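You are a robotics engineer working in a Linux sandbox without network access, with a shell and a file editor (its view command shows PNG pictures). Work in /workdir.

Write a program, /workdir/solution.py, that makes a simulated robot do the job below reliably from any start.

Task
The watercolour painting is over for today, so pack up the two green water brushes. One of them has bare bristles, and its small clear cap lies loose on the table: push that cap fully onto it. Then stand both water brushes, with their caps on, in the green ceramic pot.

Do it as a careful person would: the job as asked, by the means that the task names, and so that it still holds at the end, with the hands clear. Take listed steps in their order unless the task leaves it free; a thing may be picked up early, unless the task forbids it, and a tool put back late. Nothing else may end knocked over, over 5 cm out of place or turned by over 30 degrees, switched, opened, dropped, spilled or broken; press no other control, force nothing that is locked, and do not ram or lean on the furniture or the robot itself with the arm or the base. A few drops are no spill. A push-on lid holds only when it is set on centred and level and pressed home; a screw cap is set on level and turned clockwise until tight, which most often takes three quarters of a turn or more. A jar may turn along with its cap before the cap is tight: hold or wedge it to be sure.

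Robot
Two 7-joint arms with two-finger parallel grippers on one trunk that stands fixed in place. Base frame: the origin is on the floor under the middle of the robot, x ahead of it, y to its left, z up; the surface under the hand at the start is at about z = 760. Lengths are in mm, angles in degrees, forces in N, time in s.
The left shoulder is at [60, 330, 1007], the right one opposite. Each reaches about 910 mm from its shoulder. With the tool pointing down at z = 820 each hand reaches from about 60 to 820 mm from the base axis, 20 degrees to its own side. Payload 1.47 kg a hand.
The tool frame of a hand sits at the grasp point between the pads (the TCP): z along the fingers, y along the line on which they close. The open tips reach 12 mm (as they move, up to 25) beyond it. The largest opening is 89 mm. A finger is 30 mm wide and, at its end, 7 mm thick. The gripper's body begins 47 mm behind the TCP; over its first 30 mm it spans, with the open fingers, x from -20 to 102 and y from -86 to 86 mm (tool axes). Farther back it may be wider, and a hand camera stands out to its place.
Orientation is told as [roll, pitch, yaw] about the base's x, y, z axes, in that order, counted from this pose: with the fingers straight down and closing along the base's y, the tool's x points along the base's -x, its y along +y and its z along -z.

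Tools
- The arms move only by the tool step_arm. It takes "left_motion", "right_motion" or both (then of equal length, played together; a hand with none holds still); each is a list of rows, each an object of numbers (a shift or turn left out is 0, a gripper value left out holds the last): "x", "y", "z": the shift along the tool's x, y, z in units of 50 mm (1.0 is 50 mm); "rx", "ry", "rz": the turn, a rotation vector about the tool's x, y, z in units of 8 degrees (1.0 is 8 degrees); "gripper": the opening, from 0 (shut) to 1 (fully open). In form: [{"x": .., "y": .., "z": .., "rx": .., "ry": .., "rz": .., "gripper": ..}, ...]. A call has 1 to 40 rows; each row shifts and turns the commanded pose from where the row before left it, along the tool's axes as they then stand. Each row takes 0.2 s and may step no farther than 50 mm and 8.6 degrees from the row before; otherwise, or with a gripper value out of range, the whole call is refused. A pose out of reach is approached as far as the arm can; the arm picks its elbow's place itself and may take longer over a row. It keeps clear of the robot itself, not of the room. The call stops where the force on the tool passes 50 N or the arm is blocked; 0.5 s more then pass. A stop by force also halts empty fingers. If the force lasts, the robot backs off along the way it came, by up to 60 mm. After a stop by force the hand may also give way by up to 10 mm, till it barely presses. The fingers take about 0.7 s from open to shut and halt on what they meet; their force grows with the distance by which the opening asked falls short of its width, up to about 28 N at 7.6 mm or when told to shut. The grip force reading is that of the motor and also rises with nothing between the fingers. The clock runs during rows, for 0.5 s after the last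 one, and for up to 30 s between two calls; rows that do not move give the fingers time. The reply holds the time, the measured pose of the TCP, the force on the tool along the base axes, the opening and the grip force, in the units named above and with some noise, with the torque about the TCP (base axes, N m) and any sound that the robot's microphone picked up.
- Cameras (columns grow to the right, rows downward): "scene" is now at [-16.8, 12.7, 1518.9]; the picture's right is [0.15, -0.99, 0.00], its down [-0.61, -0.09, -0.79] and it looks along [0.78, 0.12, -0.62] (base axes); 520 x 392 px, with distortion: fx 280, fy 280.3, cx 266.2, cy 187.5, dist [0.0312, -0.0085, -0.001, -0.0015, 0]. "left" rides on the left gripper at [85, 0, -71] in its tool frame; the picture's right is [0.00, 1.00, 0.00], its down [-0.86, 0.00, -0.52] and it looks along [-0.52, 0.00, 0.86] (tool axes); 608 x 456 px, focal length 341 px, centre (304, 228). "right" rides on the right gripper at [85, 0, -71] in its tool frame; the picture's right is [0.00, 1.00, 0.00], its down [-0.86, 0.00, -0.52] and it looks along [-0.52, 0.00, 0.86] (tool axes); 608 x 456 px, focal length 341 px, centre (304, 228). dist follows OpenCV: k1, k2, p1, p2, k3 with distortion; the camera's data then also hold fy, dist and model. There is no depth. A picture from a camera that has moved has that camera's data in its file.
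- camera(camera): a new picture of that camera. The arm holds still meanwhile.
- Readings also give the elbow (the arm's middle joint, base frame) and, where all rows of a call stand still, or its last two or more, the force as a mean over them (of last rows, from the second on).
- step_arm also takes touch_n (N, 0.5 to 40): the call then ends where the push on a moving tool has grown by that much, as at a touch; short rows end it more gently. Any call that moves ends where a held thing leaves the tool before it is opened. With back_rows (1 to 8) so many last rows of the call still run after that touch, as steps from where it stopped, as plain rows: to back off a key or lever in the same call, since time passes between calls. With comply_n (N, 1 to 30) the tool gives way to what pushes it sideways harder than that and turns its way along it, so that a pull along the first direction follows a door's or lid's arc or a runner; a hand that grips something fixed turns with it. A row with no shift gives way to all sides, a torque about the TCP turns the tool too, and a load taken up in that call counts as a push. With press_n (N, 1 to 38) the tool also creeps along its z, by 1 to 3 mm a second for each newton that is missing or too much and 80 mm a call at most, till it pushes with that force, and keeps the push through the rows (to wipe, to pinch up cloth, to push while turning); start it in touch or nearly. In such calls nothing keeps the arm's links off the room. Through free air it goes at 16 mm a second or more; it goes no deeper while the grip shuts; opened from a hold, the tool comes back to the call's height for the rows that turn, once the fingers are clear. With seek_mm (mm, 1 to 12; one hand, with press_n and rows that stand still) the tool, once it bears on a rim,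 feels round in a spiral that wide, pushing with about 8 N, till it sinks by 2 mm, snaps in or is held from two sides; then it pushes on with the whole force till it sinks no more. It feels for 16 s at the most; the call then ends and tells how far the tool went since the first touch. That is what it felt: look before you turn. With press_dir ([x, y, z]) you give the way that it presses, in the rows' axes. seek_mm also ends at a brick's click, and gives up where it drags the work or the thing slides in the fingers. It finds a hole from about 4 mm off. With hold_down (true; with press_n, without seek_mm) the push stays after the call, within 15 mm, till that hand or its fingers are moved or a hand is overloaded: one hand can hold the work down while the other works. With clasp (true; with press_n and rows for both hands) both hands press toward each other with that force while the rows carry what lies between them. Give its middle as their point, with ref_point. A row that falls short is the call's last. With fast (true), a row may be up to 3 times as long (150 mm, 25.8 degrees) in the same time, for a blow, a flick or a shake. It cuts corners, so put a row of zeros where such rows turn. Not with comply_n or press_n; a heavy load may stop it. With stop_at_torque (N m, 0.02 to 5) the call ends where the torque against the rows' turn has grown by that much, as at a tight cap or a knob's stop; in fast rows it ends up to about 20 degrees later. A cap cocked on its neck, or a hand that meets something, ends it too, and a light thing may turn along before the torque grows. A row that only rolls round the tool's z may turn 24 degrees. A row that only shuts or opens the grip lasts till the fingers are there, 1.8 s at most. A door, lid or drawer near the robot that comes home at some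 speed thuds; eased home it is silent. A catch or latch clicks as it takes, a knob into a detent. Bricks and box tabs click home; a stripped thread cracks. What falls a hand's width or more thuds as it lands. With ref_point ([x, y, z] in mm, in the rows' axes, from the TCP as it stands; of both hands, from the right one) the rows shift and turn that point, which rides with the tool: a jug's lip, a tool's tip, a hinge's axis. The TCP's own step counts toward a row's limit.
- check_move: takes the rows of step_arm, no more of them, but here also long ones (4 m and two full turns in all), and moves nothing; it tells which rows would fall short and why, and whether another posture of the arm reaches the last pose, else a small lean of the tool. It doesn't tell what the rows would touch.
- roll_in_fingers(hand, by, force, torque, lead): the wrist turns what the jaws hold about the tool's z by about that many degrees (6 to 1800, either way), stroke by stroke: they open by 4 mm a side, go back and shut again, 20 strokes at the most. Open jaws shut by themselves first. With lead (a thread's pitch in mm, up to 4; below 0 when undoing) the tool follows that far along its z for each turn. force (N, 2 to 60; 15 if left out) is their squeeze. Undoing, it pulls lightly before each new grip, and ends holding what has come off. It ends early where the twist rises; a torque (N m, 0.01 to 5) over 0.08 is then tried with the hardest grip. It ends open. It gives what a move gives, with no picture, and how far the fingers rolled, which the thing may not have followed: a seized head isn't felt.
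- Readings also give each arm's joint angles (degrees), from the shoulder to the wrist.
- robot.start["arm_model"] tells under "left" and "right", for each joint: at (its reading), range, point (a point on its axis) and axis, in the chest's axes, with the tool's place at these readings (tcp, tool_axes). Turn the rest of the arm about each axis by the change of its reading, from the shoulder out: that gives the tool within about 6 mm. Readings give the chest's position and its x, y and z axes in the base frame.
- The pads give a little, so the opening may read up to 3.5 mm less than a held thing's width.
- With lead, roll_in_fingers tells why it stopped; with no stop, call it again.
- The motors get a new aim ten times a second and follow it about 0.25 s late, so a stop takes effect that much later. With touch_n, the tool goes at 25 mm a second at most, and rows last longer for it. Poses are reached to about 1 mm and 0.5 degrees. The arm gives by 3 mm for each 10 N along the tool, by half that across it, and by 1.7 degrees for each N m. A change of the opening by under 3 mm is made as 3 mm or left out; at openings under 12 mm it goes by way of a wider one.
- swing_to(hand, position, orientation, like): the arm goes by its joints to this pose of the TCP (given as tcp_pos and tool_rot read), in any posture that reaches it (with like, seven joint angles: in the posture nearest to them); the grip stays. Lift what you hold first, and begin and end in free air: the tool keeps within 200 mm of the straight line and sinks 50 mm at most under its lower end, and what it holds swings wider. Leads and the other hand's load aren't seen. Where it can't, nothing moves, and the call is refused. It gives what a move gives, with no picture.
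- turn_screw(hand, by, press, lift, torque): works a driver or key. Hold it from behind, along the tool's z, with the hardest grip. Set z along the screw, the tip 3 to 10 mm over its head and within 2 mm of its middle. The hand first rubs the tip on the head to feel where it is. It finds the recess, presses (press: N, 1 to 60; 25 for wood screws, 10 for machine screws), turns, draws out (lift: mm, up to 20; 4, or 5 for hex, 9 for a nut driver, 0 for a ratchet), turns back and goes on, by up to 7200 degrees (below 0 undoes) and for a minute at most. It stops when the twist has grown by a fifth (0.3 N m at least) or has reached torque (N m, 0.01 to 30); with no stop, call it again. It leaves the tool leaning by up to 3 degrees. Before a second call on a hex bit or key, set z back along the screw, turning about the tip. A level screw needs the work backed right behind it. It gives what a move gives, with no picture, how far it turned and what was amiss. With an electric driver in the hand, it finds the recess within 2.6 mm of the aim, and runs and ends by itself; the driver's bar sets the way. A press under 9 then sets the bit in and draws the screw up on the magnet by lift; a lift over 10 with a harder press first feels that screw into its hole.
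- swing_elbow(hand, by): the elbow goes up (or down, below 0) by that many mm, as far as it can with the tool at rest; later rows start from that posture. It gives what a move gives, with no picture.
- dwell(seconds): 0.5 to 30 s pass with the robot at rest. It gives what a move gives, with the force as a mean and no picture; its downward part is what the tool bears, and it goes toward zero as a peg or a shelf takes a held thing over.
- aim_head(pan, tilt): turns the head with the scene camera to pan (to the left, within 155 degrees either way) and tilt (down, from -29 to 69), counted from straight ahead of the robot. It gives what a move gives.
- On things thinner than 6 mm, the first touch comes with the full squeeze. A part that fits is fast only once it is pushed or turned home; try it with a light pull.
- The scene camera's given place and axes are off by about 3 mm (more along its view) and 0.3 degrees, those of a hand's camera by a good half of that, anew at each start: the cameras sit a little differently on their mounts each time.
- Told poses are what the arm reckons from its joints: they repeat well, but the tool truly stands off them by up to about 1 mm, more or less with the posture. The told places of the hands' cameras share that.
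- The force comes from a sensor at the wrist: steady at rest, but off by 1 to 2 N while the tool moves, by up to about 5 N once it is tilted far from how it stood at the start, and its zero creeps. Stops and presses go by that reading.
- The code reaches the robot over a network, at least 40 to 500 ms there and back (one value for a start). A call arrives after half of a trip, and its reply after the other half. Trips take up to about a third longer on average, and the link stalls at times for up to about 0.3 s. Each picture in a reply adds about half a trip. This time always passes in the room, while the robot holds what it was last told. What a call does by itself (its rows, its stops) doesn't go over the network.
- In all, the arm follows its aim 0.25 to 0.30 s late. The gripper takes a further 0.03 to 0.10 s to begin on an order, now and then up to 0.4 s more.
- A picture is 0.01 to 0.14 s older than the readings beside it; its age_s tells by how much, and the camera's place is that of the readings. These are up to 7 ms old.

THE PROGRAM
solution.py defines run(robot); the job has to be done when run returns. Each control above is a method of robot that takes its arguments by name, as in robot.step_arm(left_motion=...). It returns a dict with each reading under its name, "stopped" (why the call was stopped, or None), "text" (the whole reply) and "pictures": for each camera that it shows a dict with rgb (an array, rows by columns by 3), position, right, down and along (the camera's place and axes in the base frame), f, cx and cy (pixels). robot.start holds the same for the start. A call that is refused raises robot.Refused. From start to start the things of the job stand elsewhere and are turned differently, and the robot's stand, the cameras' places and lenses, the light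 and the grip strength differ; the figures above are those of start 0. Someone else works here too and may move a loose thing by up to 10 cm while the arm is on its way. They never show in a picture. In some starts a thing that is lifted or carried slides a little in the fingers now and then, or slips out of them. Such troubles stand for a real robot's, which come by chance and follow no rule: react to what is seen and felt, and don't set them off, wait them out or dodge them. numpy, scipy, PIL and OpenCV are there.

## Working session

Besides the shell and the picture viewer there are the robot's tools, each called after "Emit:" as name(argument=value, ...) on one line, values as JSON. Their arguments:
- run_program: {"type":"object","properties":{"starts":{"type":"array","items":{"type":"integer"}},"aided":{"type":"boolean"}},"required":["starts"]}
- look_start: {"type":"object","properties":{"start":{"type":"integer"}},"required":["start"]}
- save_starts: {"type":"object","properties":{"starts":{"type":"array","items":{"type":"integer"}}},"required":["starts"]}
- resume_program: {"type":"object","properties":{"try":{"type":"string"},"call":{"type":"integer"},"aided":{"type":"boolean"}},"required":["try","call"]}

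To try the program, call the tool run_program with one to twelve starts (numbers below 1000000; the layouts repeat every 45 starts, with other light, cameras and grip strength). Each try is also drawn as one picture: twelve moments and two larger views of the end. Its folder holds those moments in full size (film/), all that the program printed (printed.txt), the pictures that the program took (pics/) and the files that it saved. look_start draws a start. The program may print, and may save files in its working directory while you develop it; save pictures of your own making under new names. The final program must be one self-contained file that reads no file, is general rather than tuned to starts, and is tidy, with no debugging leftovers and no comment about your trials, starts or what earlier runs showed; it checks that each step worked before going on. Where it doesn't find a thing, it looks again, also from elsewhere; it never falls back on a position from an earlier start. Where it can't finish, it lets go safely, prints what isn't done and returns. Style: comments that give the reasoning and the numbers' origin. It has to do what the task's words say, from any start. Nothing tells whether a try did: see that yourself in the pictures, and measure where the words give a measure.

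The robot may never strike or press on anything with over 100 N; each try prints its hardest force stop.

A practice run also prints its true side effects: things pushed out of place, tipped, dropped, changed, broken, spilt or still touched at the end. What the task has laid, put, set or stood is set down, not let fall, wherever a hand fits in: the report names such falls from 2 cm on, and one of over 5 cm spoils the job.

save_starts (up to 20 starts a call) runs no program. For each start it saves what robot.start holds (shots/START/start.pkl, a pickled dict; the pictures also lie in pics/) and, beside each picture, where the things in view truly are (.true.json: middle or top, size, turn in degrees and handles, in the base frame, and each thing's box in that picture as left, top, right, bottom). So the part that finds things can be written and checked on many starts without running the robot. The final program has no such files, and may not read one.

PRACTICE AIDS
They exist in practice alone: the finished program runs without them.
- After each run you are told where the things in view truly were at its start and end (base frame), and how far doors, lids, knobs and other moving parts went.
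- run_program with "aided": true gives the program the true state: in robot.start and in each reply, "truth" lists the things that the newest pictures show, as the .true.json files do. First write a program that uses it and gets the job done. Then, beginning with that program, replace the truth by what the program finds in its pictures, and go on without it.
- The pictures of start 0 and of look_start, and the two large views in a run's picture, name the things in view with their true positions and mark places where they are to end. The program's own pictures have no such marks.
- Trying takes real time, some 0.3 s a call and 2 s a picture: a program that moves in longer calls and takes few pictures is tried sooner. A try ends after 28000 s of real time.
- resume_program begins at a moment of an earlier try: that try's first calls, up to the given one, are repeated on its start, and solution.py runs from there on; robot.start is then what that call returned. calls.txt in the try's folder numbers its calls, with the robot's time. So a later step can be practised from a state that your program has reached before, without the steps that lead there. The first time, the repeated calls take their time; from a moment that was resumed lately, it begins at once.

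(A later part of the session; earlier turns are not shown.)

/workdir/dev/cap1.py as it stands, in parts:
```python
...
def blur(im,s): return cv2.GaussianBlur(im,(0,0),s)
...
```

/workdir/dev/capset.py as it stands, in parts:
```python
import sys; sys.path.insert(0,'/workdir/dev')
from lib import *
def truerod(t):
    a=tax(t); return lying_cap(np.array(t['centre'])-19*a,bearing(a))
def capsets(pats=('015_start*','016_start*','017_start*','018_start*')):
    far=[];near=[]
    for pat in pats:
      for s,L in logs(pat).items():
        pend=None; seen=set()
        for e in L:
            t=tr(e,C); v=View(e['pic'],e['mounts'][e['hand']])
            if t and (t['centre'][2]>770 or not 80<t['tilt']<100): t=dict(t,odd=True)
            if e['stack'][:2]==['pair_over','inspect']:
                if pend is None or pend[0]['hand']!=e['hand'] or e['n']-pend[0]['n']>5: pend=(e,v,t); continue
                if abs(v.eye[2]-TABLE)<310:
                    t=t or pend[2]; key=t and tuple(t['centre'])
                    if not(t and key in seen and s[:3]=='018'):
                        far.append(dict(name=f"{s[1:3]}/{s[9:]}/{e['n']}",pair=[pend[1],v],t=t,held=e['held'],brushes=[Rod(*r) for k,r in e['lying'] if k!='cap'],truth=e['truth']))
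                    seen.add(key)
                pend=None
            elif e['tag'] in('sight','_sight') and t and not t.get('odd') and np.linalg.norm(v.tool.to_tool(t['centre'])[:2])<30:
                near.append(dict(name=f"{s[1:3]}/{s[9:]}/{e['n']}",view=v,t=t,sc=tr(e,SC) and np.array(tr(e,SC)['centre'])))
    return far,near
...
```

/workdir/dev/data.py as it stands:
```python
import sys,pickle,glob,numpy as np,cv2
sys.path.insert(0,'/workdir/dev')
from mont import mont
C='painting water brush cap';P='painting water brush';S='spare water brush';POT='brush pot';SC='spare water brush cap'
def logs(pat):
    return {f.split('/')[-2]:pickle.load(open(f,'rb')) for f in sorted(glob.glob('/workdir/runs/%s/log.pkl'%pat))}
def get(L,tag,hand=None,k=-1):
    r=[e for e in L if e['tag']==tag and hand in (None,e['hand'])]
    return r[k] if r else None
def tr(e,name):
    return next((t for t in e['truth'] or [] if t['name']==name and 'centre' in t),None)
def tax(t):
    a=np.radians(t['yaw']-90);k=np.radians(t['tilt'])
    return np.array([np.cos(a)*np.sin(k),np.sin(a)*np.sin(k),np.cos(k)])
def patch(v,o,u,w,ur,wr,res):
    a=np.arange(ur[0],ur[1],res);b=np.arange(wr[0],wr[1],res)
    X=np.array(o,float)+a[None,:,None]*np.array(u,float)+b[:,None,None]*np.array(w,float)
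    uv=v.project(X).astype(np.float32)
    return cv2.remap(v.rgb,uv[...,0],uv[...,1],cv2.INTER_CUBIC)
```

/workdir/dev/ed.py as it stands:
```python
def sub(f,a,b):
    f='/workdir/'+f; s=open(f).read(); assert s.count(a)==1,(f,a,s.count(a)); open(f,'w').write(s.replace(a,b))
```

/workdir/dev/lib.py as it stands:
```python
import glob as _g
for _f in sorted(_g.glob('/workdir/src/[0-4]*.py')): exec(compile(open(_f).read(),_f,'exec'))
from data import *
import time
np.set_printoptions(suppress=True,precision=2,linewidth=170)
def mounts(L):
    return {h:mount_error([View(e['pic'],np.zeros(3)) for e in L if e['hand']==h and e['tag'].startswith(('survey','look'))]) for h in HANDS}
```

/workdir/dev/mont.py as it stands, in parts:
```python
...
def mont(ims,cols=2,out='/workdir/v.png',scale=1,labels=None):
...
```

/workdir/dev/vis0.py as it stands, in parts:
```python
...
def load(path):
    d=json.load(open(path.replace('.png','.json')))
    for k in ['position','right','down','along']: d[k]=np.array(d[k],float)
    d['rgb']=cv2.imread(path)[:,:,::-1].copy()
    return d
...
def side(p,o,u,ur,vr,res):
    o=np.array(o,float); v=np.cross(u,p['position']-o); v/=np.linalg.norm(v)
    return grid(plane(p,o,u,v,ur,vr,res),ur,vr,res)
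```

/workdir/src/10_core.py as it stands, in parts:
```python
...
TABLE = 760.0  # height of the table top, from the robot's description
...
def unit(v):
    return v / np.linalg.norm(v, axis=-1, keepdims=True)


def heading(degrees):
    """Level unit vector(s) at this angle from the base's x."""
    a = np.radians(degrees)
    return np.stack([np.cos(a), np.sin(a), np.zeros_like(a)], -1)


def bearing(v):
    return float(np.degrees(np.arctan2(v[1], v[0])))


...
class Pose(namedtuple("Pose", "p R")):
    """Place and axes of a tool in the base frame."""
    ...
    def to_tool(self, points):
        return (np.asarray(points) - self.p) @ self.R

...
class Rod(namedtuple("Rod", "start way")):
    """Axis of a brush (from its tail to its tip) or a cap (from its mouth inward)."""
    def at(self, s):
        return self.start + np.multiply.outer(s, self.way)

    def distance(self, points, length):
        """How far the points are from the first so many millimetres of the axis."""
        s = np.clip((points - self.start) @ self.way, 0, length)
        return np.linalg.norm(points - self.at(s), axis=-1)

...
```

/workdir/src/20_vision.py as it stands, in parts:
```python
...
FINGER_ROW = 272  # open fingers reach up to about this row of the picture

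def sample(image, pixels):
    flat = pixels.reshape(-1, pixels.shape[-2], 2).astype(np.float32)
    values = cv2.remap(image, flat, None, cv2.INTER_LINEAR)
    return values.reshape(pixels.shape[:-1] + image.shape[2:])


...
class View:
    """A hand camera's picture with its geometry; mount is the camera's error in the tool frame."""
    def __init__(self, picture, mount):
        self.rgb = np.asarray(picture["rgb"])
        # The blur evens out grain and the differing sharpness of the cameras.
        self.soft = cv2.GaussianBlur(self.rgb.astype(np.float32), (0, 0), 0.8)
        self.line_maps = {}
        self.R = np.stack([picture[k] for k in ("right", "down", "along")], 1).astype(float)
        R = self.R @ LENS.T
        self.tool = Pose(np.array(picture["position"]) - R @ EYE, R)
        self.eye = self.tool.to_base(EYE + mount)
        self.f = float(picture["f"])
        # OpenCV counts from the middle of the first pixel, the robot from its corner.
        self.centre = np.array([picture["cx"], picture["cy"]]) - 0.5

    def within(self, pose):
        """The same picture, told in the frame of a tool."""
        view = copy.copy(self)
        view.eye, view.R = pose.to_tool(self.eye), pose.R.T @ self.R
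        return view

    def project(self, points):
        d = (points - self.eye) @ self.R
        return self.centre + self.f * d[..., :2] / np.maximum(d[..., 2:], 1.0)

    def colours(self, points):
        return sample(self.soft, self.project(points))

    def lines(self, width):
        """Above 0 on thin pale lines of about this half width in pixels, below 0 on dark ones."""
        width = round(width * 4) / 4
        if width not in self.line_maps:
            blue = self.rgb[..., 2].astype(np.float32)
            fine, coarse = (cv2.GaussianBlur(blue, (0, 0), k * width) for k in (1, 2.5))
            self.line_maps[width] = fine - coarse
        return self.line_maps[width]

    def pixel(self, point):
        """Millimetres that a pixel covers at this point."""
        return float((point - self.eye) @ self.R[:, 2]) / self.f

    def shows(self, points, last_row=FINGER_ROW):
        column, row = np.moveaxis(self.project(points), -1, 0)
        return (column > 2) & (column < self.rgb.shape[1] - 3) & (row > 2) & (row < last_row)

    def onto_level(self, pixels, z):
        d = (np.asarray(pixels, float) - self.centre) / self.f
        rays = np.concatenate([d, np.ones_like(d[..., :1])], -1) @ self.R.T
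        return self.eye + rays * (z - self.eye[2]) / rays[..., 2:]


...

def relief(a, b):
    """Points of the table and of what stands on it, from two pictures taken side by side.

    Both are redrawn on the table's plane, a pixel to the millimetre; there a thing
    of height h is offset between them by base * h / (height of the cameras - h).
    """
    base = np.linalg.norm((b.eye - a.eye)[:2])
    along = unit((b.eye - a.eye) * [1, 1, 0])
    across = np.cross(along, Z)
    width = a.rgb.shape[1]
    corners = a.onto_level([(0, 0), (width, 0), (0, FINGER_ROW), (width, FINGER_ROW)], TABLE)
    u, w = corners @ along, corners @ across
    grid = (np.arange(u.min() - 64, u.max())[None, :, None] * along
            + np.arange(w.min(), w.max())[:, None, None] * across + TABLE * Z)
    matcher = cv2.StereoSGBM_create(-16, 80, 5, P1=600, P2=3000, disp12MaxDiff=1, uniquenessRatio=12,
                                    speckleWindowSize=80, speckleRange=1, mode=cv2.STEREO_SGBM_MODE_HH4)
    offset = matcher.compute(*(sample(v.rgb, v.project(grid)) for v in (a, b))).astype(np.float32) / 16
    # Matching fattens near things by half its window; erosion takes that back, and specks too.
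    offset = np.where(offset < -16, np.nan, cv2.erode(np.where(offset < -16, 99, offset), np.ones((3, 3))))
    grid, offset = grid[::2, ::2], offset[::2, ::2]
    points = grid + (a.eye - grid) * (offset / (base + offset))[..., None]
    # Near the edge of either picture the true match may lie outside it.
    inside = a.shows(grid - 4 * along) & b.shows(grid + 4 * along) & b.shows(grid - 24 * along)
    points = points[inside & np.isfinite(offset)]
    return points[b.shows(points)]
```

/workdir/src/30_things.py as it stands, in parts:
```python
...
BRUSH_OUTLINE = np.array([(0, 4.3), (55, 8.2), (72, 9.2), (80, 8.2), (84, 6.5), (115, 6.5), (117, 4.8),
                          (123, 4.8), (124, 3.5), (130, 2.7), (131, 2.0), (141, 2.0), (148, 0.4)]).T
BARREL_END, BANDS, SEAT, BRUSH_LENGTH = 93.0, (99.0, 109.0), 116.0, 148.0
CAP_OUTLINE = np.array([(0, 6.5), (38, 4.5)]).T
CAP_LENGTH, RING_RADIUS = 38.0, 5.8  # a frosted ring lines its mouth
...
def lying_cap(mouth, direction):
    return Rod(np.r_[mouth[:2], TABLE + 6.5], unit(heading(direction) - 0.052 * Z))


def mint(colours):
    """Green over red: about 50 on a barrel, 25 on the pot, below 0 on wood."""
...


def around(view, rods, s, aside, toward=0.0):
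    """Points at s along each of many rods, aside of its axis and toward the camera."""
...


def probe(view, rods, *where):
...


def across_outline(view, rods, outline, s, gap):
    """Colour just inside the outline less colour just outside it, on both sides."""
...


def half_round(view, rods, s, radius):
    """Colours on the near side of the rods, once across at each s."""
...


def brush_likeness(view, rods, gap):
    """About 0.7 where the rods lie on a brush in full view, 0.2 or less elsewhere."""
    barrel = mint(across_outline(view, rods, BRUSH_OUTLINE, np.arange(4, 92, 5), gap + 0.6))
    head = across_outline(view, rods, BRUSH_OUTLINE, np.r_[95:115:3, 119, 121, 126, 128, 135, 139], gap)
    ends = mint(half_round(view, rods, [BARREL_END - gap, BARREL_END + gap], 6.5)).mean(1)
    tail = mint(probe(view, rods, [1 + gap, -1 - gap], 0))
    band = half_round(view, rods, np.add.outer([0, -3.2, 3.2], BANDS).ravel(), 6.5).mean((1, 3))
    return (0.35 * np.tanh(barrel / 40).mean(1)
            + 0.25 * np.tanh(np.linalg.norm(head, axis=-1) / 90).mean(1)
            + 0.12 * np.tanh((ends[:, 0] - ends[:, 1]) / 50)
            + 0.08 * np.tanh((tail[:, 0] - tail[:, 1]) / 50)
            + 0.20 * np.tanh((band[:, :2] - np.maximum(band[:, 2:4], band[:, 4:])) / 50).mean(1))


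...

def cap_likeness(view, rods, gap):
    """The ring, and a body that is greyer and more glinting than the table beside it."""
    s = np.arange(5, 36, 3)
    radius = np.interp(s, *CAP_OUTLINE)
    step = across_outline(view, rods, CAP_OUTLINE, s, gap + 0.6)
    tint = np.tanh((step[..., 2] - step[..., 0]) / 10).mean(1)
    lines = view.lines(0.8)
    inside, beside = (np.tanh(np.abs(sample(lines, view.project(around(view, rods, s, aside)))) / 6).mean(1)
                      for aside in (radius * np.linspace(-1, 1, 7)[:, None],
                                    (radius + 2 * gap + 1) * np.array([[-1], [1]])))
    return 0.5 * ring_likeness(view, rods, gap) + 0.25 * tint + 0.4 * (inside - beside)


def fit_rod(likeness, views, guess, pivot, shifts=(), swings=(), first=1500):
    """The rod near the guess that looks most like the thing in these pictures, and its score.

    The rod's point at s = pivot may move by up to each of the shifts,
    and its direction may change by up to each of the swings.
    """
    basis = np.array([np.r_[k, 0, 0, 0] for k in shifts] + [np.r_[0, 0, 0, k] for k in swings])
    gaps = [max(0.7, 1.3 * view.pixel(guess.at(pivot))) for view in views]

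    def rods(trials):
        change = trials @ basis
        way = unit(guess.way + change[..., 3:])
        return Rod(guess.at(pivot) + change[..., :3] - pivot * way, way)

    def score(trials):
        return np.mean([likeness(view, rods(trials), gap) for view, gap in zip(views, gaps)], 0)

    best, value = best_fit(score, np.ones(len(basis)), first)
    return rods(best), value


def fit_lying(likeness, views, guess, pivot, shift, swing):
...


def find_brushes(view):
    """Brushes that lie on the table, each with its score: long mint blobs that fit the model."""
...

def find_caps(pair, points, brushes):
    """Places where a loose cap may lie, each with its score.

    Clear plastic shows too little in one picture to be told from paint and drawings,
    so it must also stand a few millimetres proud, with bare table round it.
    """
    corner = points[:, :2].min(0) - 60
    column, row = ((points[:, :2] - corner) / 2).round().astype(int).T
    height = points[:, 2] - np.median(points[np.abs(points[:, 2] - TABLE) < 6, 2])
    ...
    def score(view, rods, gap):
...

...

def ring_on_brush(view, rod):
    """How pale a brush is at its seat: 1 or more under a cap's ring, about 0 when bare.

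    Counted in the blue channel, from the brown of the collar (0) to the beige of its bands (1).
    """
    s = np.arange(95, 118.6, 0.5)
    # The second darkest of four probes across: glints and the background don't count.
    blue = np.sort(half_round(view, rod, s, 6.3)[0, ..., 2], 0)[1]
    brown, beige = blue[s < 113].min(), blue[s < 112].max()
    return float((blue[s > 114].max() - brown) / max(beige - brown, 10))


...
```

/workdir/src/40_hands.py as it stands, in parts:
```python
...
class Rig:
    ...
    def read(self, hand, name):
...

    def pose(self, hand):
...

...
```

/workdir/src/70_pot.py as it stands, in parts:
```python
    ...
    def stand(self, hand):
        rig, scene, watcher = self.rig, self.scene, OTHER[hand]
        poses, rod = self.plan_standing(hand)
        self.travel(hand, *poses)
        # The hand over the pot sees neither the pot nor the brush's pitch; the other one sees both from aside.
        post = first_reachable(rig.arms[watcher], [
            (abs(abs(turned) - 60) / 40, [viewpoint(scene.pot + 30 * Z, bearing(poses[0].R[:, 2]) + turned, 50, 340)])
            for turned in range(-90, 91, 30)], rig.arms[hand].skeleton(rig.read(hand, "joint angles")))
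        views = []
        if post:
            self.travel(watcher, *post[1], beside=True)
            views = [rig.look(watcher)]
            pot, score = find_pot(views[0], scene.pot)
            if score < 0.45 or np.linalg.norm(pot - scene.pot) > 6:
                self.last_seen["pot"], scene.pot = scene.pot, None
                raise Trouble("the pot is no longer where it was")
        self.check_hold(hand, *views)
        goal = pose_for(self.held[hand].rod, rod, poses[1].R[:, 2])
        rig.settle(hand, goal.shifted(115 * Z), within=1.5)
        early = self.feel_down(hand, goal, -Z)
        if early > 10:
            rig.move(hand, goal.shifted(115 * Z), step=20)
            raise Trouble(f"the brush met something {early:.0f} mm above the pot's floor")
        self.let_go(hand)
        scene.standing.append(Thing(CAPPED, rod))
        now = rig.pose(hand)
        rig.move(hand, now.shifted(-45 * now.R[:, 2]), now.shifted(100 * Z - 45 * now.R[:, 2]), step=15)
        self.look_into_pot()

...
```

View /workdir/start0/pics/000_scene.png

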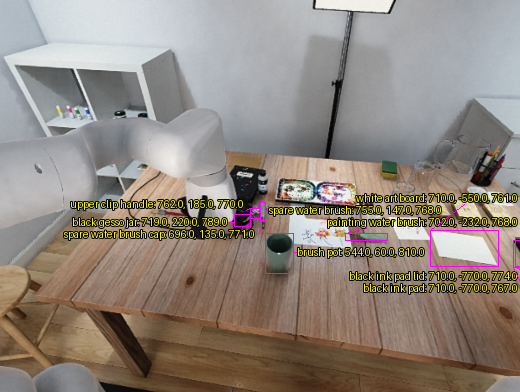

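```bash
cd /workdir; cp -r src /tmp/src_before_ctx3; cat > /tmp/e1.py <<'EOF'
import sys,re; sys.path.insert(0,'/workdir/dev')
from ed import sub
sub('src/20_vision.py','''def sample(image, pixels):''','''def blur(image, sigma):
    return cv2.GaussianBlur(image, (0, 0), sigma)


def sample(image, pixels):''')
sub('src/20_vision.py','''cv2.GaussianBlur(self.rgb.astype(np.float32), (0, 0), 0.8)''','''blur(self.rgb.astype(np.float32), 0.8)''')
sub('src/20_vision.py','''            fine, coarse = (cv2.GaussianBlur(blue, (0, 0), k * width) for k in (1, 2.5))
            self.line_maps[width] = fine - coarse
''','''            self.line_maps[width] = blur(blue, width) - blur(blue, 2.5 * width)
''')
s=open('/workdir/src/20_vision.py').read()
i=s.index('def relief(a, b):')
s=s[:i]+'''def table_grid(a, b):
    """Points a millimetre apart on the table in picture a; its rows run from camera a toward camera b."""
    along = unit((b.eye - a.eye) * [1, 1, 0])
    across = np.cross(along, Z)
    width = a.rgb.shape[1]
    corners = a.onto_level([(0, 0), (width, 0), (0, FINGER_ROW), (width, FINGER_ROW)], TABLE)
    u, w = corners @ along, corners @ across
    # The 64 mm more at the start of each row are for the stereo matcher, which leaves that strip out.
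    return (np.arange(u.min() - 64, u.max())[None, :, None] * along
            + np.arange(w.min(), w.max())[:, None, None] * across + TABLE * Z)


def relief(a, b):
    """Points of the table and of what stands on it, from two pictures taken side by side.

    Both are redrawn on the table's plane; there a thing of height h
    is offset between them by base * h / (height of the cameras - h).
    """
    grid, base = table_grid(a, b), np.linalg.norm((b.eye - a.eye)[:2])
    along = grid[0, 1] - grid[0, 0]
    matcher = cv2.StereoSGBM_create(-16, 80, 5, P1=600, P2=3000, disp12MaxDiff=1, uniquenessRatio=12,
                                    speckleWindowSize=80, speckleRange=1, mode=cv2.STEREO_SGBM_MODE_HH4)
    offset = matcher.compute(*(sample(v.rgb, v.project(grid)) for v in (a, b))).astype(np.float32) / 16
    # Matching fattens near things by half its window; erosion takes that back, and specks too.
    offset = np.where(offset < -16, np.nan, cv2.erode(np.where(offset < -16, 99, offset), np.ones((3, 3))))
    grid, offset = grid[::2, ::2], offset[::2, ::2]
    points = grid + (a.eye - grid) * (offset / (base + offset))[..., None]
    # Near the edge of either picture the true match may lie outside it.
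    inside = a.shows(grid - 4 * along) & b.shows(grid + 4 * along) & b.shows(grid - 24 * along)
    points = points[inside & np.isfinite(offset)]
    return points[b.shows(points)]


def mismatch(a, b, grid):
    """Two maps from 0 to 1 over the grid: where the pictures differ in fine detail, and where a solid thing is.

    Grain, paint and drawings are flat and look the same to both cameras. Clear plastic
    bends them and glints differently for each, but leaves their broad colour as it is.
    """
    def fine(image):
        return image[..., 2] - blur(image[..., 2], 3)

    seen = a.shows(grid) & b.shows(grid)
    first, second = a.colours(grid), b.colours(grid)
    # The told places of the cameras leave up to a millimetre, which the faint grain of the wood takes out.
    calm = seen & (blur(np.abs(fine(first)) + np.abs(fine(second)), 3) < 12)
    right, down = cv2.phaseCorrelate(*(np.tanh(fine(image) / 6) * calm for image in (first, second)))[0]
    if np.hypot(right, down) < 4:
        second = b.colours(grid + right * (grid[0, 1] - grid[0, 0]) + down * (grid[1, 0] - grid[0, 0]))
    differ = np.abs(fine(first) - fine(second))
    noise = np.median(differ[seen]) + 0.01
    # Strong flat edges never cancel fully, so a quarter of their strength is let pass.
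    differ -= noise + 0.25 * np.minimum(np.abs(fine(first)), np.abs(fine(second)))
    colour = blur(first - second, 2)
    colour = np.abs(colour - blur(colour, 15)).max(-1)
    darker = np.minimum(blur(first, 1.5).max(-1), blur(second, 1.5).max(-1))
    return np.tanh(np.maximum(differ, 0) / (4 * noise)), np.clip(np.maximum(colour / 30 - 0.5, 2 - darker / 35), 0, 1)
'''
open('/workdir/src/20_vision.py','w').write(s)

s=open('/workdir/src/30_things.py').read()
i=s.index('def cap_likeness('); j=s.index('def fit_rod(')
s=s[:i]+'''def cap_likeness(view, rods, gap):
    """About 0.6 where the rods lie on a loose cap, under 0.45 elsewhere; weighted to part the two best."""
    lines = view.lines(max(0.8, 0.6 / view.pixel(np.reshape(rods.start, (-1, 3))[0])))

    def line(*where):
        return sample(lines, view.project(around(view, rods, *where)))

    angles = np.radians(np.arange(-82.5, 90, 15))
    aside, toward = RING_RADIUS * np.sin(angles), RING_RADIUS * np.cos(angles)
    s, sides = np.arange(5, 37, 2.5), np.array([[-1], [1]])
    wall = np.interp(s, *CAP_OUTLINE) - 0.55
    walls = np.tanh(-line(s, sides * wall) / 4).mean(1)
    step = probe(view, rods, s, sides * (wall - gap)) - probe(view, rods, s, sides * (wall + gap + 1))
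    tip = s > 21
    glints = line(s[tip], wall[tip] * np.linspace(-0.6, 0.6, 5)[:, None], 0.6 * wall[tip]).reshape(len(step), 5, -1)
    return (0.22 * np.tanh(line(0, aside, toward) / 8).mean(1)  # the pale ring
            + 0.05 * np.tanh(np.abs(line(0, aside, -toward)) / 8).mean(1)  # its underside
            + 0.07 * walls + 0.23 * np.abs(walls)  # mostly darker than the table, on dark wood paler
            + 0.12 * np.tanh(-step[..., 0] / 12).mean(1)  # less red than the table
            + 0.06 * np.tanh((step[..., 2] - step[..., 0]) / 8).mean(1)  # and greyer
            + 0.08 * np.tanh(glints.max(1) / 8).mean(1)
            + 0.08 * np.tanh(-line(2.7, [-6, 6]) / 8).mean(1)  # dark notches behind the ring
            - 0.09 * np.tanh(np.abs(line([[-7], [-10], [45], [48]], [-4, 0, 4])) / 6).mean(1))  # nothing beyond its ends


'''+s[j:]
i=s.index('def find_caps('); j=s.index('def ring_on_brush(')
s=s[:i]+'''def fit_cap(views, middle, way, shift):
    """The lying cap that fits best near this middle, with its mouth at either end, and its score."""
    guesses = [lying_cap(middle - CAP_LENGTH / 2 * end, bearing(end)) for end in (way, -way)]
    return max((fit_lying(cap_likeness, views, guess, CAP_LENGTH / 2, shift, 0.2) for guess in guesses),
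               key=lambda fit: fit[1])


def find_caps(pair, brushes):
    """Places where a loose cap may lie, each with a score: over 0.9 for a cap, seldom over 0.75 else.

    Clear plastic shows too little in one picture to be told from paint and drawings. So the
    places to try are cap-sized patches where two pictures disagree, with quiet table round them.
    """
    grid = table_grid(*pair)
    free = np.all([view.shows(grid) for view in pair] + [rod.distance(grid + 6 * Z, 155) > 13 for rod in brushes], 0)
    differ, solid, free = (cv2.resize((k * free).astype(np.float32), None, fx=0.5, fy=0.5, interpolation=cv2.INTER_AREA)
                           for k in (*mismatch(*pair, grid), 1))
    grid = grid[::2, ::2]
    offsets = grid[:35, :35] - grid[17, 17]

    def mean(image, where, least):
        total, share = (cv2.filter2D(k, -1, where / where.sum(), borderType=cv2.BORDER_CONSTANT) for k in (image, free))
        return total / np.maximum(share, least)

    ways, scores = heading(np.arange(0, 180, 15.0)), []
    for way in ways:
        along, across = np.abs(offsets @ way), np.abs(offsets @ np.cross(Z, way))
        body, margin, border = ((along < a) & (across < b) for a, b in ((20, 7), (25, 11), (32, 17)))
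        scores.append(mean(differ - 2 * solid, body, 0.75) - 1.5 * mean(differ, border & ~margin, 0.5))
    best, found = np.max(scores, 0), []
    while best.max() > 0.2 and len(found) < 3:
        row, column = np.unravel_index(np.argmax(best), best.shape)
        rod, likeness = fit_cap(pair, grid[row, column], ways[np.argmax(scores, 0)[row, column]], 7)
        found.append((rod, float(best[row, column]) + likeness))
        cv2.circle(best, (int(column), int(row)), 12, 0, -1)
    return found


'''+s[j:]
open('/workdir/src/30_things.py','w').write(s)
EOF
python3 /tmp/e1.py; cat > dev/t17.py <<'EOF'
from capset import *
far,near=capsets(); old=pickle.load(open('/tmp/spots.pkl','rb')) if __import__('os').path.exists('/tmp/spots.pkl') else None
pos=[];neg=[]
for k,f in enumerate(far):
    br=[Rod(*r) for r in old[k]['brushes']] if old else [r for v in f['pair'] for r,_ in find_brushes(v)]
    t0=time.process_time(); c=find_caps(f['pair'],br); dt=time.process_time()-t0
    t=f['t']; vis=t and not t.get('odd') and all(v.shows(truerod(t).at([0,38])).all() for v in f['pair']) and (not old or old[k]['vis'])
    got=None
    for r,s in c:
        if t and np.linalg.norm((r.at(19)-t['centre'])[:2])<20: got=(s,np.linalg.norm(r.at([0,38])-truerod(t).at([0,38]),axis=1).max()) if got is None else got
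        else: neg.append((s,f['name'],r.at(19).round()))
    if vis: pos.append((*(got or (0,99)),f['name']))
print(dt,len(pos)); print([(round(a,2),round(b,1),c) for a,b,c in sorted(pos)[:10]]); print('err',[(round(a,2),round(b,1),c) for a,b,c in sorted(pos,key=lambda x:-x[1])[:6]]); print(len(neg),sorted(neg,key=lambda x:-x[0])[:10])
EOF
cd dev; time python3 t17.py
```

```text
0.2595634600000025 49
[(0.74, np.float64(0.9), '18/101/54'), (0.82, np.float64(27.6), '18/104/196'), (0.84, np.float64(38.2), '18/102/186'), (0.87, np.float64(1.4), '18/106/29'), (1.0, np.float64(38.5), '18/100/154'), (1.01, np.float64(0.4), '18/100/29'), (1.02, np.float64(2.3), '18/103/140'), (1.07, np.float64(1.6), '18/104/100'), (1.08, np.float64(1.9), '18/104/53'), (1.09, np.float64(1.1), '18/101/100')]
err [(1.0, np.float64(38.5), '18/100/154'), (0.84, np.float64(38.2), '18/102/186'), (0.82, np.float64(27.6), '18/104/196'), (1.43, np.float64(2.9), '18/103/74'), (1.13, np.float64(2.7), '18/103/29'), (1.12, np.float64(2.4), '18/104/78')]
75 [(0.8152928501367569, '18/105/143', array([721., 149., 766.])), (0.7146363407373428, '18/105/124', array([718., 144., 766.])), (0.678416520357132, '18/100/53', array([527., -15., 766.])), (0.6692255735397339, '18/102/97', array([702., 241., 766.])), (0.6585977971553802, '18/101/121', array([788.,  28., 766.])), (0.647686094045639, '18/105/49', array([723., 145., 766.])), (0.6353436708450317, '18/101/79', array([589., 358., 766.])), (0.6217025518417358, '18/100/111', array([531., 437., 766.])), (0.6042725443840027, '18/100/111', array([536., 399., 766.])), (0.5962845981121063, '18/102/75', array([693., 138., 766.]))]
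real	1m2.970s
user	0m59.672s
sys	0m2.917s
```

```bash
cd /workdir/dev; cat > t18.py <<'EOF'
from capset import *
far,near=capsets(); old=pickle.load(open('/tmp/spots.pkl','rb'))
ims=[];lab=[]
for k,f in enumerate(far):
    if f['name'] in ('18/101/54','18/104/196','18/102/186','18/100/154','18/105/143','18/106/29'):
        br=[Rod(*r) for r in old[k]['brushes']]
        c=find_caps(f['pair'],br); r,s=max(c,key=lambda x:x[1])
        print(f['name'],s,r,f['t'] and (f['t']['centre'],f['t']['yaw'],f['t']['tilt']),br)
        for v in f['pair']:
            ims.append(patch(v,r.at(19),r.way,np.cross(r.way,Z),(-45,45),(-28,28),0.3)[...,::-1].copy()); lab.append(f['name'])
mont(ims,4,labels=lab)
EOF
python3 t18.py
```

```text
18/100/154 0.9976491332054138 Rod(start=array([577.58, 107.62, 766.5 ]), way=array([ 1.  ,  0.06, -0.05])) ([596.0, 109.0, 766.0], -86.0, 93) [Rod(start=array([ 603.87, -205.16,  764.4 ]), way=array([-0.02,  1.  ,  0.05])), Rod(start=array([728.66, 258.45, 764.4 ]), way=array([-0.99, -0.16,  0.05]))]
18/101/54 0.7448265850543976 Rod(start=array([ 641.51, -107.17,  766.43]), way=array([ 0.13,  0.99, -0.05])) ([644.0, -89.0, 766.0], 174.0, 93) [Rod(start=array([ 653.6 , -305.68,  764.4 ]), way=array([-0.02,  1.  ,  0.05])), Rod(start=array([778.65, 160.04, 764.4 ]), way=array([-0.98, -0.19,  0.05])), Rod(start=array([ 653.34, -303.71,  764.4 ]), way=array([-0.02,  1.  ,  0.05]))]
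18/102/186 0.8449125587940216 Rod(start=array([646.5 , -86.88, 766.48]), way=array([ 0.55, -0.83, -0.05])) ([659.0, -101.0, 765.0], -142.0, 93) [Rod(start=array([827.12, 262.65, 764.4 ]), way=array([-0.98, -0.2 ,  0.05])), Rod(start=array([ 703.29, -204.9 ,  764.4 ]), way=array([-0.01,  1.  ,  0.05])), Rod(start=array([ 701.67, -204.87,  764.4 ]), way=array([-0.02,  1.  ,  0.05]))]
18/104/196 0.8176257014274597 Rod(start=array([477.56, -45.84, 766.49]), way=array([-0.12, -0.99, -0.05])) ([476.0, -64.0, 765.0], 82.0, 93) [Rod(start=array([725.9 , 160.05, 764.4 ]), way=array([-0.98, -0.2 ,  0.05])), Rod(start=array([ 603.84, -305.33,  764.4 ]), way=array([-0.02,  1.  ,  0.05]))]
18/105/143 0.8152928501367569 Rod(start=array([721.66, 130.12, 766.5 ]), way=array([-0.01,  1.  , -0.05])) None [Rod(start=array([ 652.33, -254.8 ,  764.4 ]), way=array([-0.01,  1.  ,  0.05])), Rod(start=array([778.57, 213.23, 764.4 ]), way=array([-0.98, -0.2 ,  0.05])), Rod(start=array([777.92, 212.59, 764.4 ]), way=array([-0.98, -0.2 ,  0.05])), Rod(start=array([777.84, 212.01, 764.4 ]), way=array([-0.98, -0.2 ,  0.05]))]
18/106/29 0.8745092749595642 Rod(start=array([817.24, 221.55, 766.49]), way=array([-0.92,  0.39, -0.05])) ([800.0, 230.0, 765.0], -112.0, 93) [Rod(start=array([827.7, 258.4, 764.4]), way=array([-0.98, -0.18,  0.05])), Rod(start=array([ 702.69, -206.51,  764.4 ]), way=array([-0.01,  1.  ,  0.05])), Rod(start=array([828.14, 259.46, 764.4 ]), way=array([-0.98, -0.19,  0.05])), Rod(start=array([827.89, 258.91, 764.4 ]), way=array([-0.98, -0.2 ,  0.05]))]
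```

View /workdir/v.png

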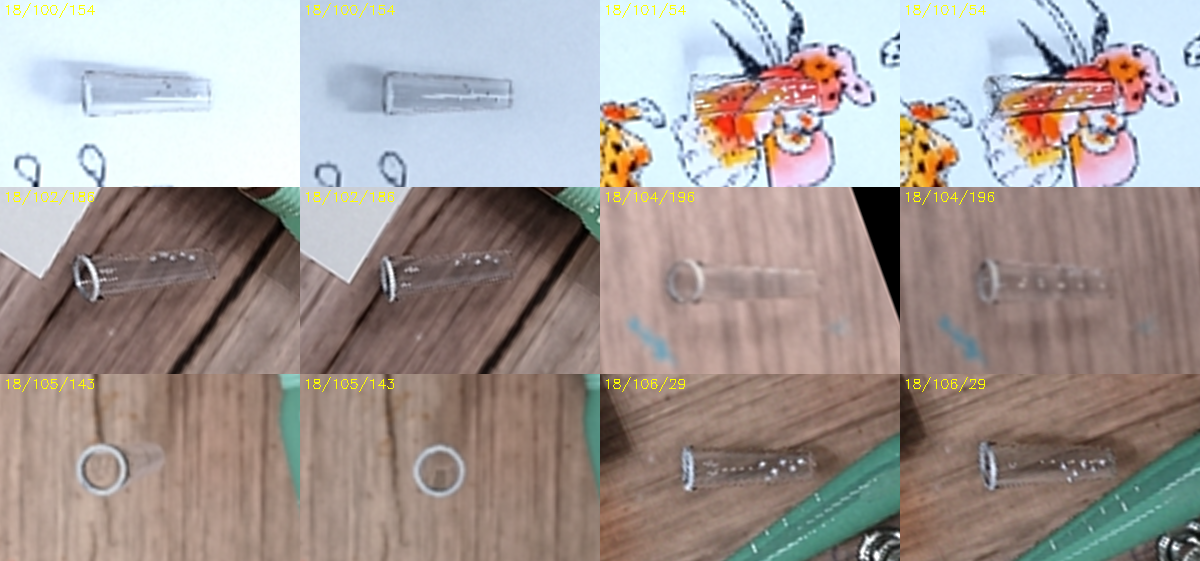

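```bash
cd /workdir/dev; cat > t19.py <<'EOF'
from lib import *
def new_like(view, rods, gap):
    barrel = mint(across_outline(view, rods, BRUSH_OUTLINE, np.arange(4, 92, 5), gap + 0.6))
    head = across_outline(view, rods, BRUSH_OUTLINE, np.r_[95:115:3, 119, 121, 126, 128, 135, 139], gap)
    ends = mint(half_round(view, rods, BARREL_END + np.outer([-1, 1], [gap, 2.5, 4.5]).ravel(), 6.5)).mean(1)
    tail = mint(probe(view, rods, [1 + gap, -1 - gap], 0))
    band = half_round(view, rods, np.add.outer([0, -3.2, 3.2], BANDS).ravel(), 6.5).mean((1, 3))
    return (0.27 * np.tanh(barrel / 40).mean(1)
            + 0.20 * np.tanh(np.linalg.norm(head, axis=-1) / 90).mean(1)
            + 0.25 * np.tanh((ends[:, :3] - ends[:, 3:]) / 50).mean(1)
            + 0.08 * np.tanh((tail[:, 0] - tail[:, 1]) / 50)
            + 0.20 * np.tanh((band[:, :2] - np.maximum(band[:, 2:4], band[:, 4:])) / 50).mean(1))
rows=[]
for pat in ('014*','015*','016*','017*'):
  for s,L in logs(pat).items():
    for e in L:
        h=e['hand']
        if e['tag']=='check_hold' and e['held'][h] and e['held'][h][0]!='cap':
            v=View(e['pic'],e['mounts'][h]); pose=Pose(*e['poses'][h]); v=v.within(v.tool)
            T=[t for t in (tr(e,P),tr(e,S)) if t]
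            if not T: continue
            t=min(T,key=lambda t:np.linalg.norm(pose.to_tool(t['centre'])))
            if np.linalg.norm(pose.to_tool(t['centre']))>90: continue
            rod=Rod(*e['held'][h][1]); pivot=-rod.start@rod.way; out=[]
            for like in (brush_likeness,new_like):
                r,sc=fit_rod(like,[v],rod,pivot,(16*rod.way,1.5*Y,6*Z),(.04*Y,.25*Z),first=6000)
                r2,sc2=fit_rod(like,[v],rod,pivot,(16*rod.way,Y),(.03*Y,))
                d=np.arange(-20,20.1,.5); prof=like(v,Rod(r2.start+d[:,None]*r2.way,np.tile(r2.way,(len(d),1))),max(.7,1.3*v.pixel(rod.at(pivot))))
                out+=[sc,sc2,(r.at(74)-pose.to_tool(t['centre']))@rod.way,(r2.at(74)-pose.to_tool(t['centre']))@rod.way,prof[np.abs(d)>5].max()]
            print(s[1:3],s[9:],e['n'],e['held'][h][0][:4],e['stack'][2][:9].ljust(9),np.round(out[:5],2),np.round(out[5:],2))
EOF
time python3 t19.py
```

```text
14 6 75 bare take      [ 0.84  0.77 -1.08 -0.24  0.57] [ 0.85  0.79 -0.92 -0.25  0.5 ]
14 6 113 bare take      [ 0.86  0.79 -0.76  0.34  0.58] [ 0.87  0.8  -0.64  0.33  0.53]
14 6 152 bare take      [0.87 0.8  0.02 0.89 0.58] [ 0.87  0.81 -0.01  0.9   0.54]
14 6 188 bare take      [ 0.87  0.8  -0.66  0.19  0.59] [ 0.88  0.81 -0.63  0.17  0.54]
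14 6 224 bare take      [ 0.86  0.79 -0.47  0.4   0.57] [ 0.86  0.8  -0.46  0.36  0.53]
14 6 260 bare take      [ 0.86  0.79 -0.26  0.65  0.58] [ 0.86  0.8  -0.22  0.65  0.53]
14 6 298 bare take      [ 0.88  0.81 -0.32  0.77  0.59] [ 0.88  0.81 -0.27  0.75  0.54]
14 6 338 bare take      [ 0.87  0.8  -0.29  0.37  0.58] [ 0.88  0.81 -0.25  0.38  0.53]
14 6 374 bare take      [0.87 0.8  0.45 1.06 0.58] [0.87 0.81 0.48 1.06 0.53]
14 6 412 bare take      [ 0.88  0.8  -0.74  0.12  0.59] [ 0.88  0.81 -0.78  0.1   0.54]
14 6 448 bare take      [ 0.87  0.8  -0.42  0.41  0.57] [ 0.88  0.81 -0.4   0.36  0.53]
14 6 484 bare take      [ 0.86  0.79 -0.13  0.64  0.57] [0.86 0.79 0.03 0.63 0.53]
14 6 520 bare take      [ 0.87  0.8  -0.63  0.34  0.59] [ 0.88  0.81 -0.65  0.32  0.54]
14 6 559 bare take      [0.87 0.8  0.22 0.91 0.59] [0.88 0.81 0.31 0.9  0.55]
14 6 597 bare take      [0.89 0.82 0.41 1.13 0.6 ] [0.9  0.83 0.04 1.13 0.56]
14 6 635 bare take      [0.87 0.8  0.48 1.04 0.6 ] [0.88 0.81 0.46 1.02 0.55]
14 6 672 bare take      [ 0.87  0.8  -0.12  0.68  0.6 ] [ 0.87  0.8  -0.05  0.63  0.55]
14 6 711 bare take      [ 0.89  0.81 -1.29 -0.26  0.6 ] [ 0.89  0.82 -1.24 -0.29  0.56]
14 6 747 bare take      [0.86 0.8  0.26 1.23 0.57] [0.87 0.8  0.24 1.23 0.53]
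14 6 785 bare take      [ 0.88  0.81 -0.37  0.84  0.59] [ 0.89  0.82 -0.44  0.77  0.54]
14 6 822 bare take      [ 0.87  0.8  -0.29  0.56  0.58] [ 0.87  0.8  -0.34  0.56  0.54]
14 6 859 bare take      [ 0.88  0.81 -0.69  0.2   0.6 ] [ 0.88  0.81 -0.63  0.11  0.55]
14 6 897 bare take      [ 0.89  0.82 -0.19  0.61  0.59] [ 0.9   0.82 -0.19  0.61  0.55]
14 6 935 bare take      [0.88 0.81 0.35 1.29 0.59] [0.88 0.81 0.32 1.27 0.55]
14 6 974 bare take      [ 0.87  0.8  -0.48  0.33  0.57] [ 0.87  0.81 -0.45  0.33  0.53]
14 6 1010 bare take      [ 0.88  0.81 -0.11  0.55  0.59] [ 0.88  0.81 -0.07  0.54  0.55]
14 6 1046 bare take      [0.87 0.8  0.28 1.13 0.59] [0.87 0.8  0.28 1.1  0.54]
14 6 1084 bare take      [0.89 0.82 0.03 0.87 0.6 ] [0.89 0.82 0.14 0.85 0.56]
14 6 1120 bare take      [ 0.86  0.79 -0.24  0.78  0.58] [ 0.87  0.8  -0.25  0.75  0.53]
14 6 1156 bare take      [ 0.88  0.81 -0.41  0.44  0.6 ] [ 0.89  0.82 -0.41  0.41  0.56]
14 6 1194 bare take      [ 0.86  0.79 -0.81  0.38  0.57] [ 0.86  0.79 -0.77  0.38  0.52]
14 6 1231 bare take      [0.88 0.81 0.01 0.4  0.59] [ 0.88  0.82 -0.18  0.39  0.55]
14 6 1267 bare take      [ 0.86  0.79 -0.85  0.19  0.57] [ 0.87  0.79 -0.87  0.17  0.53]
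14 6 1303 bare take      [ 0.85  0.79 -0.02  1.06  0.56] [ 0.86  0.79 -0.    1.12  0.51]
14 6 1340 bare take      [0.89 0.82 0.2  0.93 0.6 ] [0.9  0.83 0.26 0.88 0.55]
15 6 75 bare take      [0.84 0.77 0.22 0.71 0.55] [0.85 0.78 0.21 0.69 0.49]
15 6 96 bare measure_c [ 0.81  0.81 -0.09  0.15  0.47] [ 0.81  0.81 -0.17  0.15  0.4 ]
15 6 135 capp put_cap_o [ 0.61  0.5   4.4  -1.26  0.44] [ 0.65  0.56  4.35 -1.41  0.37]
15 6 140 capp stand     [0.51 0.49 8.45 4.15 0.43] [ 0.57  0.51 13.55  4.    0.34]
15 6 163 capp take      [ 0.65  0.54  1.46 -1.81  0.52] [ 0.69  0.61  1.45 -1.91  0.45]
15 6 167 capp stand     [ 0.42  0.41 -1.26 -2.28  0.28] [ 0.47  0.45  2.14 -2.31  0.24]
16 10 66 bare take      [0.84 0.77 1.37 1.85 0.58] [0.85 0.79 1.41 1.85 0.51]
16 10 85 bare measure_c [0.81 0.81 1.97 0.98 0.49] [0.81 0.8  2.02 0.88 0.45]
16 10 104 bare regrip    [ 0.6   0.5   3.46 -8.8   0.45] [0.62 0.5  8.11 0.87 0.45]
16 10 117 bare regrip    [0.7  0.63 1.98 3.59 0.45] [0.71 0.66 0.55 3.54 0.42]
16 10 124 capp put_cap_o [ 0.48  0.32 -7.18  3.8   0.29] [ 0.56  0.45 -7.19 -4.08  0.29]
16 5 56 bare take      [ 0.63  0.61 -7.87 -1.87  0.46] [ 0.66  0.64 -8.27 -1.78  0.37]
16 5 89 bare take      [ 0.87  0.79 -0.05  0.17  0.59] [ 0.88  0.81 -0.12  0.17  0.52]
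16 5 107 bare measure_c [ 0.84  0.84  0.26 -0.01  0.54] [ 0.84  0.84  0.37 -0.01  0.5 ]
16 5 125 bare regrip    [  0.65   0.58   2.09 -11.88   0.52] [ 0.68  0.57  4.49 -2.29  0.52]
16 5 142 bare regrip    [0.61 0.58 1.5  5.46 0.38] [0.64 0.56 2.63 5.52 0.31]
16 5 161 bare regrip    [ 0.81  0.73 -0.51  2.69  0.52] [ 0.8   0.73 -0.46  2.66  0.48]
16 5 169 bare regrip    [ 0.68  0.62 -3.82 -0.43  0.4 ] [ 0.69  0.64 -3.83 -0.42  0.37]
16 5 176 capp put_cap_o [ 0.47  0.32 -8.03 -1.78  0.29] [ 0.55  0.42 -8.   -2.02  0.24]
16 5 181 capp stand     [0.5  0.47 2.34 5.6  0.33] [0.55 0.52 5.18 5.72 0.27]
16 5 206 capp take      [ 0.66  0.56  2.47 -1.71  0.51] [ 0.69  0.62  2.32 -1.79  0.45]
16 5 211 capp stand     [0.47 0.46 2.24 2.24 0.32] [0.51 0.5  2.26 2.24 0.27]
16 6 73 bare take      [0.84 0.77 0.43 1.   0.57] [0.85 0.78 0.47 0.98 0.51]
16 6 91 bare measure_c [ 0.84  0.84  0.28 -0.11  0.51] [ 0.83  0.83  0.48 -0.14  0.46]
16 6 107 bare regrip    [ 0.64  0.54  2.98 -0.16  0.52] [ 0.65  0.56  2.78 -0.16  0.47]
16 6 113 bare regrip    [ 0.74  0.72 -0.61  3.19  0.43] [ 0.75  0.74 -0.3   3.17  0.38]
16 6 118 capp put_cap_o [ 0.55  0.41 -6.43 -1.9   0.3 ] [ 0.62  0.5  -6.58 -2.14  0.29]
17 10 84 bare take      [0.84 0.77 1.13 1.85 0.57] [0.85 0.78 1.09 1.84 0.51]
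17 10 102 bare measure_c [0.81 0.75 0.88 1.21 0.55] [0.8  0.74 0.81 1.19 0.48]
17 10 117 bare regrip    [ 0.66  0.58  2.75 -8.27  0.54] [0.67 0.58 2.83 1.11 0.5 ]
17 10 137 bare regrip    [0.8  0.7  1.26 2.54 0.58] [0.79 0.7  1.32 2.54 0.53]
17 10 147 bare regrip    [0.69 0.61 0.73 0.94 0.57] [0.7  0.63 0.82 0.92 0.52]
17 10 158 capp stand     [ 0.57  0.44  4.12 -0.92  0.36] [ 0.6   0.48  4.46 -0.93  0.29]
17 10 180 capp take      [ 0.67  0.56  1.04 -0.72  0.53] [ 0.71  0.63  2.24 -0.76  0.46]
17 10 184 capp stand     [ 0.6   0.5   0.44 -0.51  0.39] [ 0.64  0.54  0.31 -0.57  0.33]
17 16 60 bare take      [ 0.82  0.75 -0.7   0.69  0.55] [ 0.84  0.77 -0.75  0.67  0.49]
17 16 87 bare take      [0.81 0.74 0.12 1.46 0.54] [0.82 0.76 0.04 1.45 0.48]
17 16 114 bare take      [ 0.83  0.77 -0.39  0.77  0.55] [ 0.85  0.78 -0.45  0.77  0.48]
17 28 62 bare take      [ 0.82  0.75 -0.82  0.12  0.53] [ 0.83  0.76 -0.87  0.11  0.46]
17 28 80 bare measure_c [0.8  0.73 0.32 0.75 0.54] [0.81 0.74 0.39 0.74 0.49]
17 28 95 bare regrip    [ 0.71  0.59 -1.1  -0.28  0.47] [ 0.74  0.63 -0.96 -0.27  0.44]
17 28 119 bare regrip    [0.84 0.76 0.83 0.49 0.65] [0.85 0.78 0.92 0.48 0.59]
17 28 132 bare regrip    [ 0.71  0.68 -1.72 -1.14  0.43] [ 0.73  0.7  -1.72 -1.14  0.4 ]
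17 28 144 capp stand     [  0.49   0.33   4.08 -11.32   0.33] [ 0.52  0.41  4.23 -1.33  0.29]
17 28 168 capp take      [0.68 0.6  1.16 7.34 0.57] [ 0.73  0.65  1.27 -0.69  0.51]
17 28 196 capp take      [0.67 0.59 2.11 0.16 0.55] [ 0.71  0.63  0.76 -0.24  0.48]
17 28 200 capp stand     [0.54 0.47 1.76 0.87 0.34] [0.57 0.49 1.93 0.87 0.28]
17 6 77 bare take      [0.84 0.77 0.34 0.86 0.58] [0.85 0.78 0.24 0.84 0.51]
17 6 103 bare take      [ 0.88  0.81 -0.9   0.16  0.6 ] [ 0.89  0.82 -0.89  0.17  0.54]
17 6 131 bare take      [ 0.89  0.81 -0.64  0.57  0.61] [ 0.9   0.82 -0.68  0.5   0.54]
real	0m50.795s
user	0m48.320s
sys	0m2.225s
```

```bash
cd /workdir; cat > /tmp/e2.py <<'EOF'
import sys,re; sys.path.insert(0,'/workdir/dev')
from ed import sub
sub('src/30_things.py','''    ends = mint(half_round(view, rods, [BARREL_END - gap, BARREL_END + gap], 6.5)).mean(1)
''','''    ends = mint(half_round(view, rods, BARREL_END + np.outer([-1, 1], [gap, 2.5, 4.5]).ravel(), 6.5)).mean(1)
''')
sub('src/30_things.py','''    return (0.35 * np.tanh(barrel / 40).mean(1)
            + 0.25 * np.tanh(np.linalg.norm(head, axis=-1) / 90).mean(1)
            + 0.12 * np.tanh((ends[:, 0] - ends[:, 1]) / 50)
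''','''    return (0.27 * np.tanh(barrel / 40).mean(1)
            + 0.20 * np.tanh(np.linalg.norm(head, axis=-1) / 90).mean(1)
            + 0.25 * np.tanh((ends[:, :3] - ends[:, 3:]) / 50).mean(1)
''')
EOF
python3 /tmp/e2.py; cd dev; cat > t20.py <<'EOF'
from lib import *
ims=[];lab=[]
for pat in ('015*','016*','017*'):
  for s,L in logs(pat).items():
    for e in L:
        if e['stack'][:2]==['pair_over','look_into_pot']:
            v=View(e['pic'],e['mounts'][e['hand']])
            im=patch(v,e['pot'],-Y,-X,(-75,75),(-75,75),0.6)[...,::-1].copy()
            ims.append(im); lab.append(f"{s} {e['n']}")
            print(s,e['n'],[(t['name'][:18],(np.array(t['centre'])-e['pot']).round(),t['tilt'],t['yaw']) for t in (tr(e,P),tr(e,S)) if t and t['centre'][2]>800], [((np.array(r[0])+74*np.array(r[1]))-e['pot']).round() for r in e['standing']])
mont(ims,6,labels=lab)
EOF
python3 t20.py
```

```text
015_start6 150 [('painting water bru', array([ -9.,  -6., -29.]), 34, -155.0)] [array([-15.,  -9., -23.])]
015_start6 152 [('painting water bru', array([ -9.,  -6., -29.]), 34, -155.0)] [array([-15.,  -9., -23.])]
015_start6 176 [('painting water bru', array([ -9.,  -6., -29.]), 34, -157.0), ('spare water brush', array([ 19.,   7., -26.]), 29, 27.0)] [array([-15.,  -9., -23.]), array([ 17.,  13., -23.])]
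015_start6 178 [('painting water bru', array([ -9.,  -6., -29.]), 34, -157.0), ('spare water brush', array([ 19.,   7., -26.]), 29, 27.0)] [array([-15.,  -9., -23.]), array([ 17.,  13., -23.])]
016_start5 191 [('painting water bru', array([ -3.,  -9., -29.]), 34, -161.0)] [array([-15., -11., -23.])]
016_start5 193 [('painting water bru', array([ -3.,  -9., -29.]), 34, -161.0)] [array([-15., -11., -23.])]
016_start5 219 [('painting water bru', array([ -4.,  -9., -30.]), 34, -161.0), ('spare water brush', array([ 12., -22., -21.]), 17, 10.0)] [array([-15., -11., -23.]), array([ 20., -12., -21.])]
016_start5 221 [('painting water bru', array([ -4.,  -9., -30.]), 34, -161.0), ('spare water brush', array([ 12., -22., -21.]), 17, 10.0)] [array([-15., -11., -23.]), array([ 20., -12., -21.])]
017_start10 167 [('painting water bru', array([ -8., -20., -22.]), 21, -104.0)] [array([ -5., -17., -23.])]
017_start10 169 [('painting water bru', array([ -8., -20., -22.]), 21, -104.0)] [array([ -5., -17., -23.])]
017_start10 193 [('painting water bru', array([ -6., -21., -22.]), 21, -107.0), ('spare water brush', array([-15.,  -3., -28.]), 32, -26.0)] [array([ -5., -17., -23.]), array([-20.,   8., -23.])]
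017_start10 195 [('painting water bru', array([ -6., -21., -22.]), 21, -107.0), ('spare water brush', array([-15.,  -3., -28.]), 32, -26.0)] [array([ -5., -17., -23.]), array([-20.,   8., -23.])]
017_start28 154 [('painting water bru', array([ -3., -16., -23.]), 24, -107.0)] [array([ -5., -17., -23.])]
017_start28 156 [('painting water bru', array([ -3., -16., -23.]), 24, -107.0)] [array([ -5., -17., -23.])]
017_start28 209 [('painting water bru', array([ -7., -20., -23.]), 24, -106.0), ('spare water brush', array([ 10., -10., -28.]), 33, -7.0)] [array([ -8., -21., -23.]), array([ 21.,  -3., -23.])]
017_start28 211 [('painting water bru', array([ -7., -20., -23.]), 24, -106.0), ('spare water brush', array([ 10., -10., -28.]), 33, -7.0)] [array([ -8., -21., -23.]), array([ 21.,  -3., -23.])]
```

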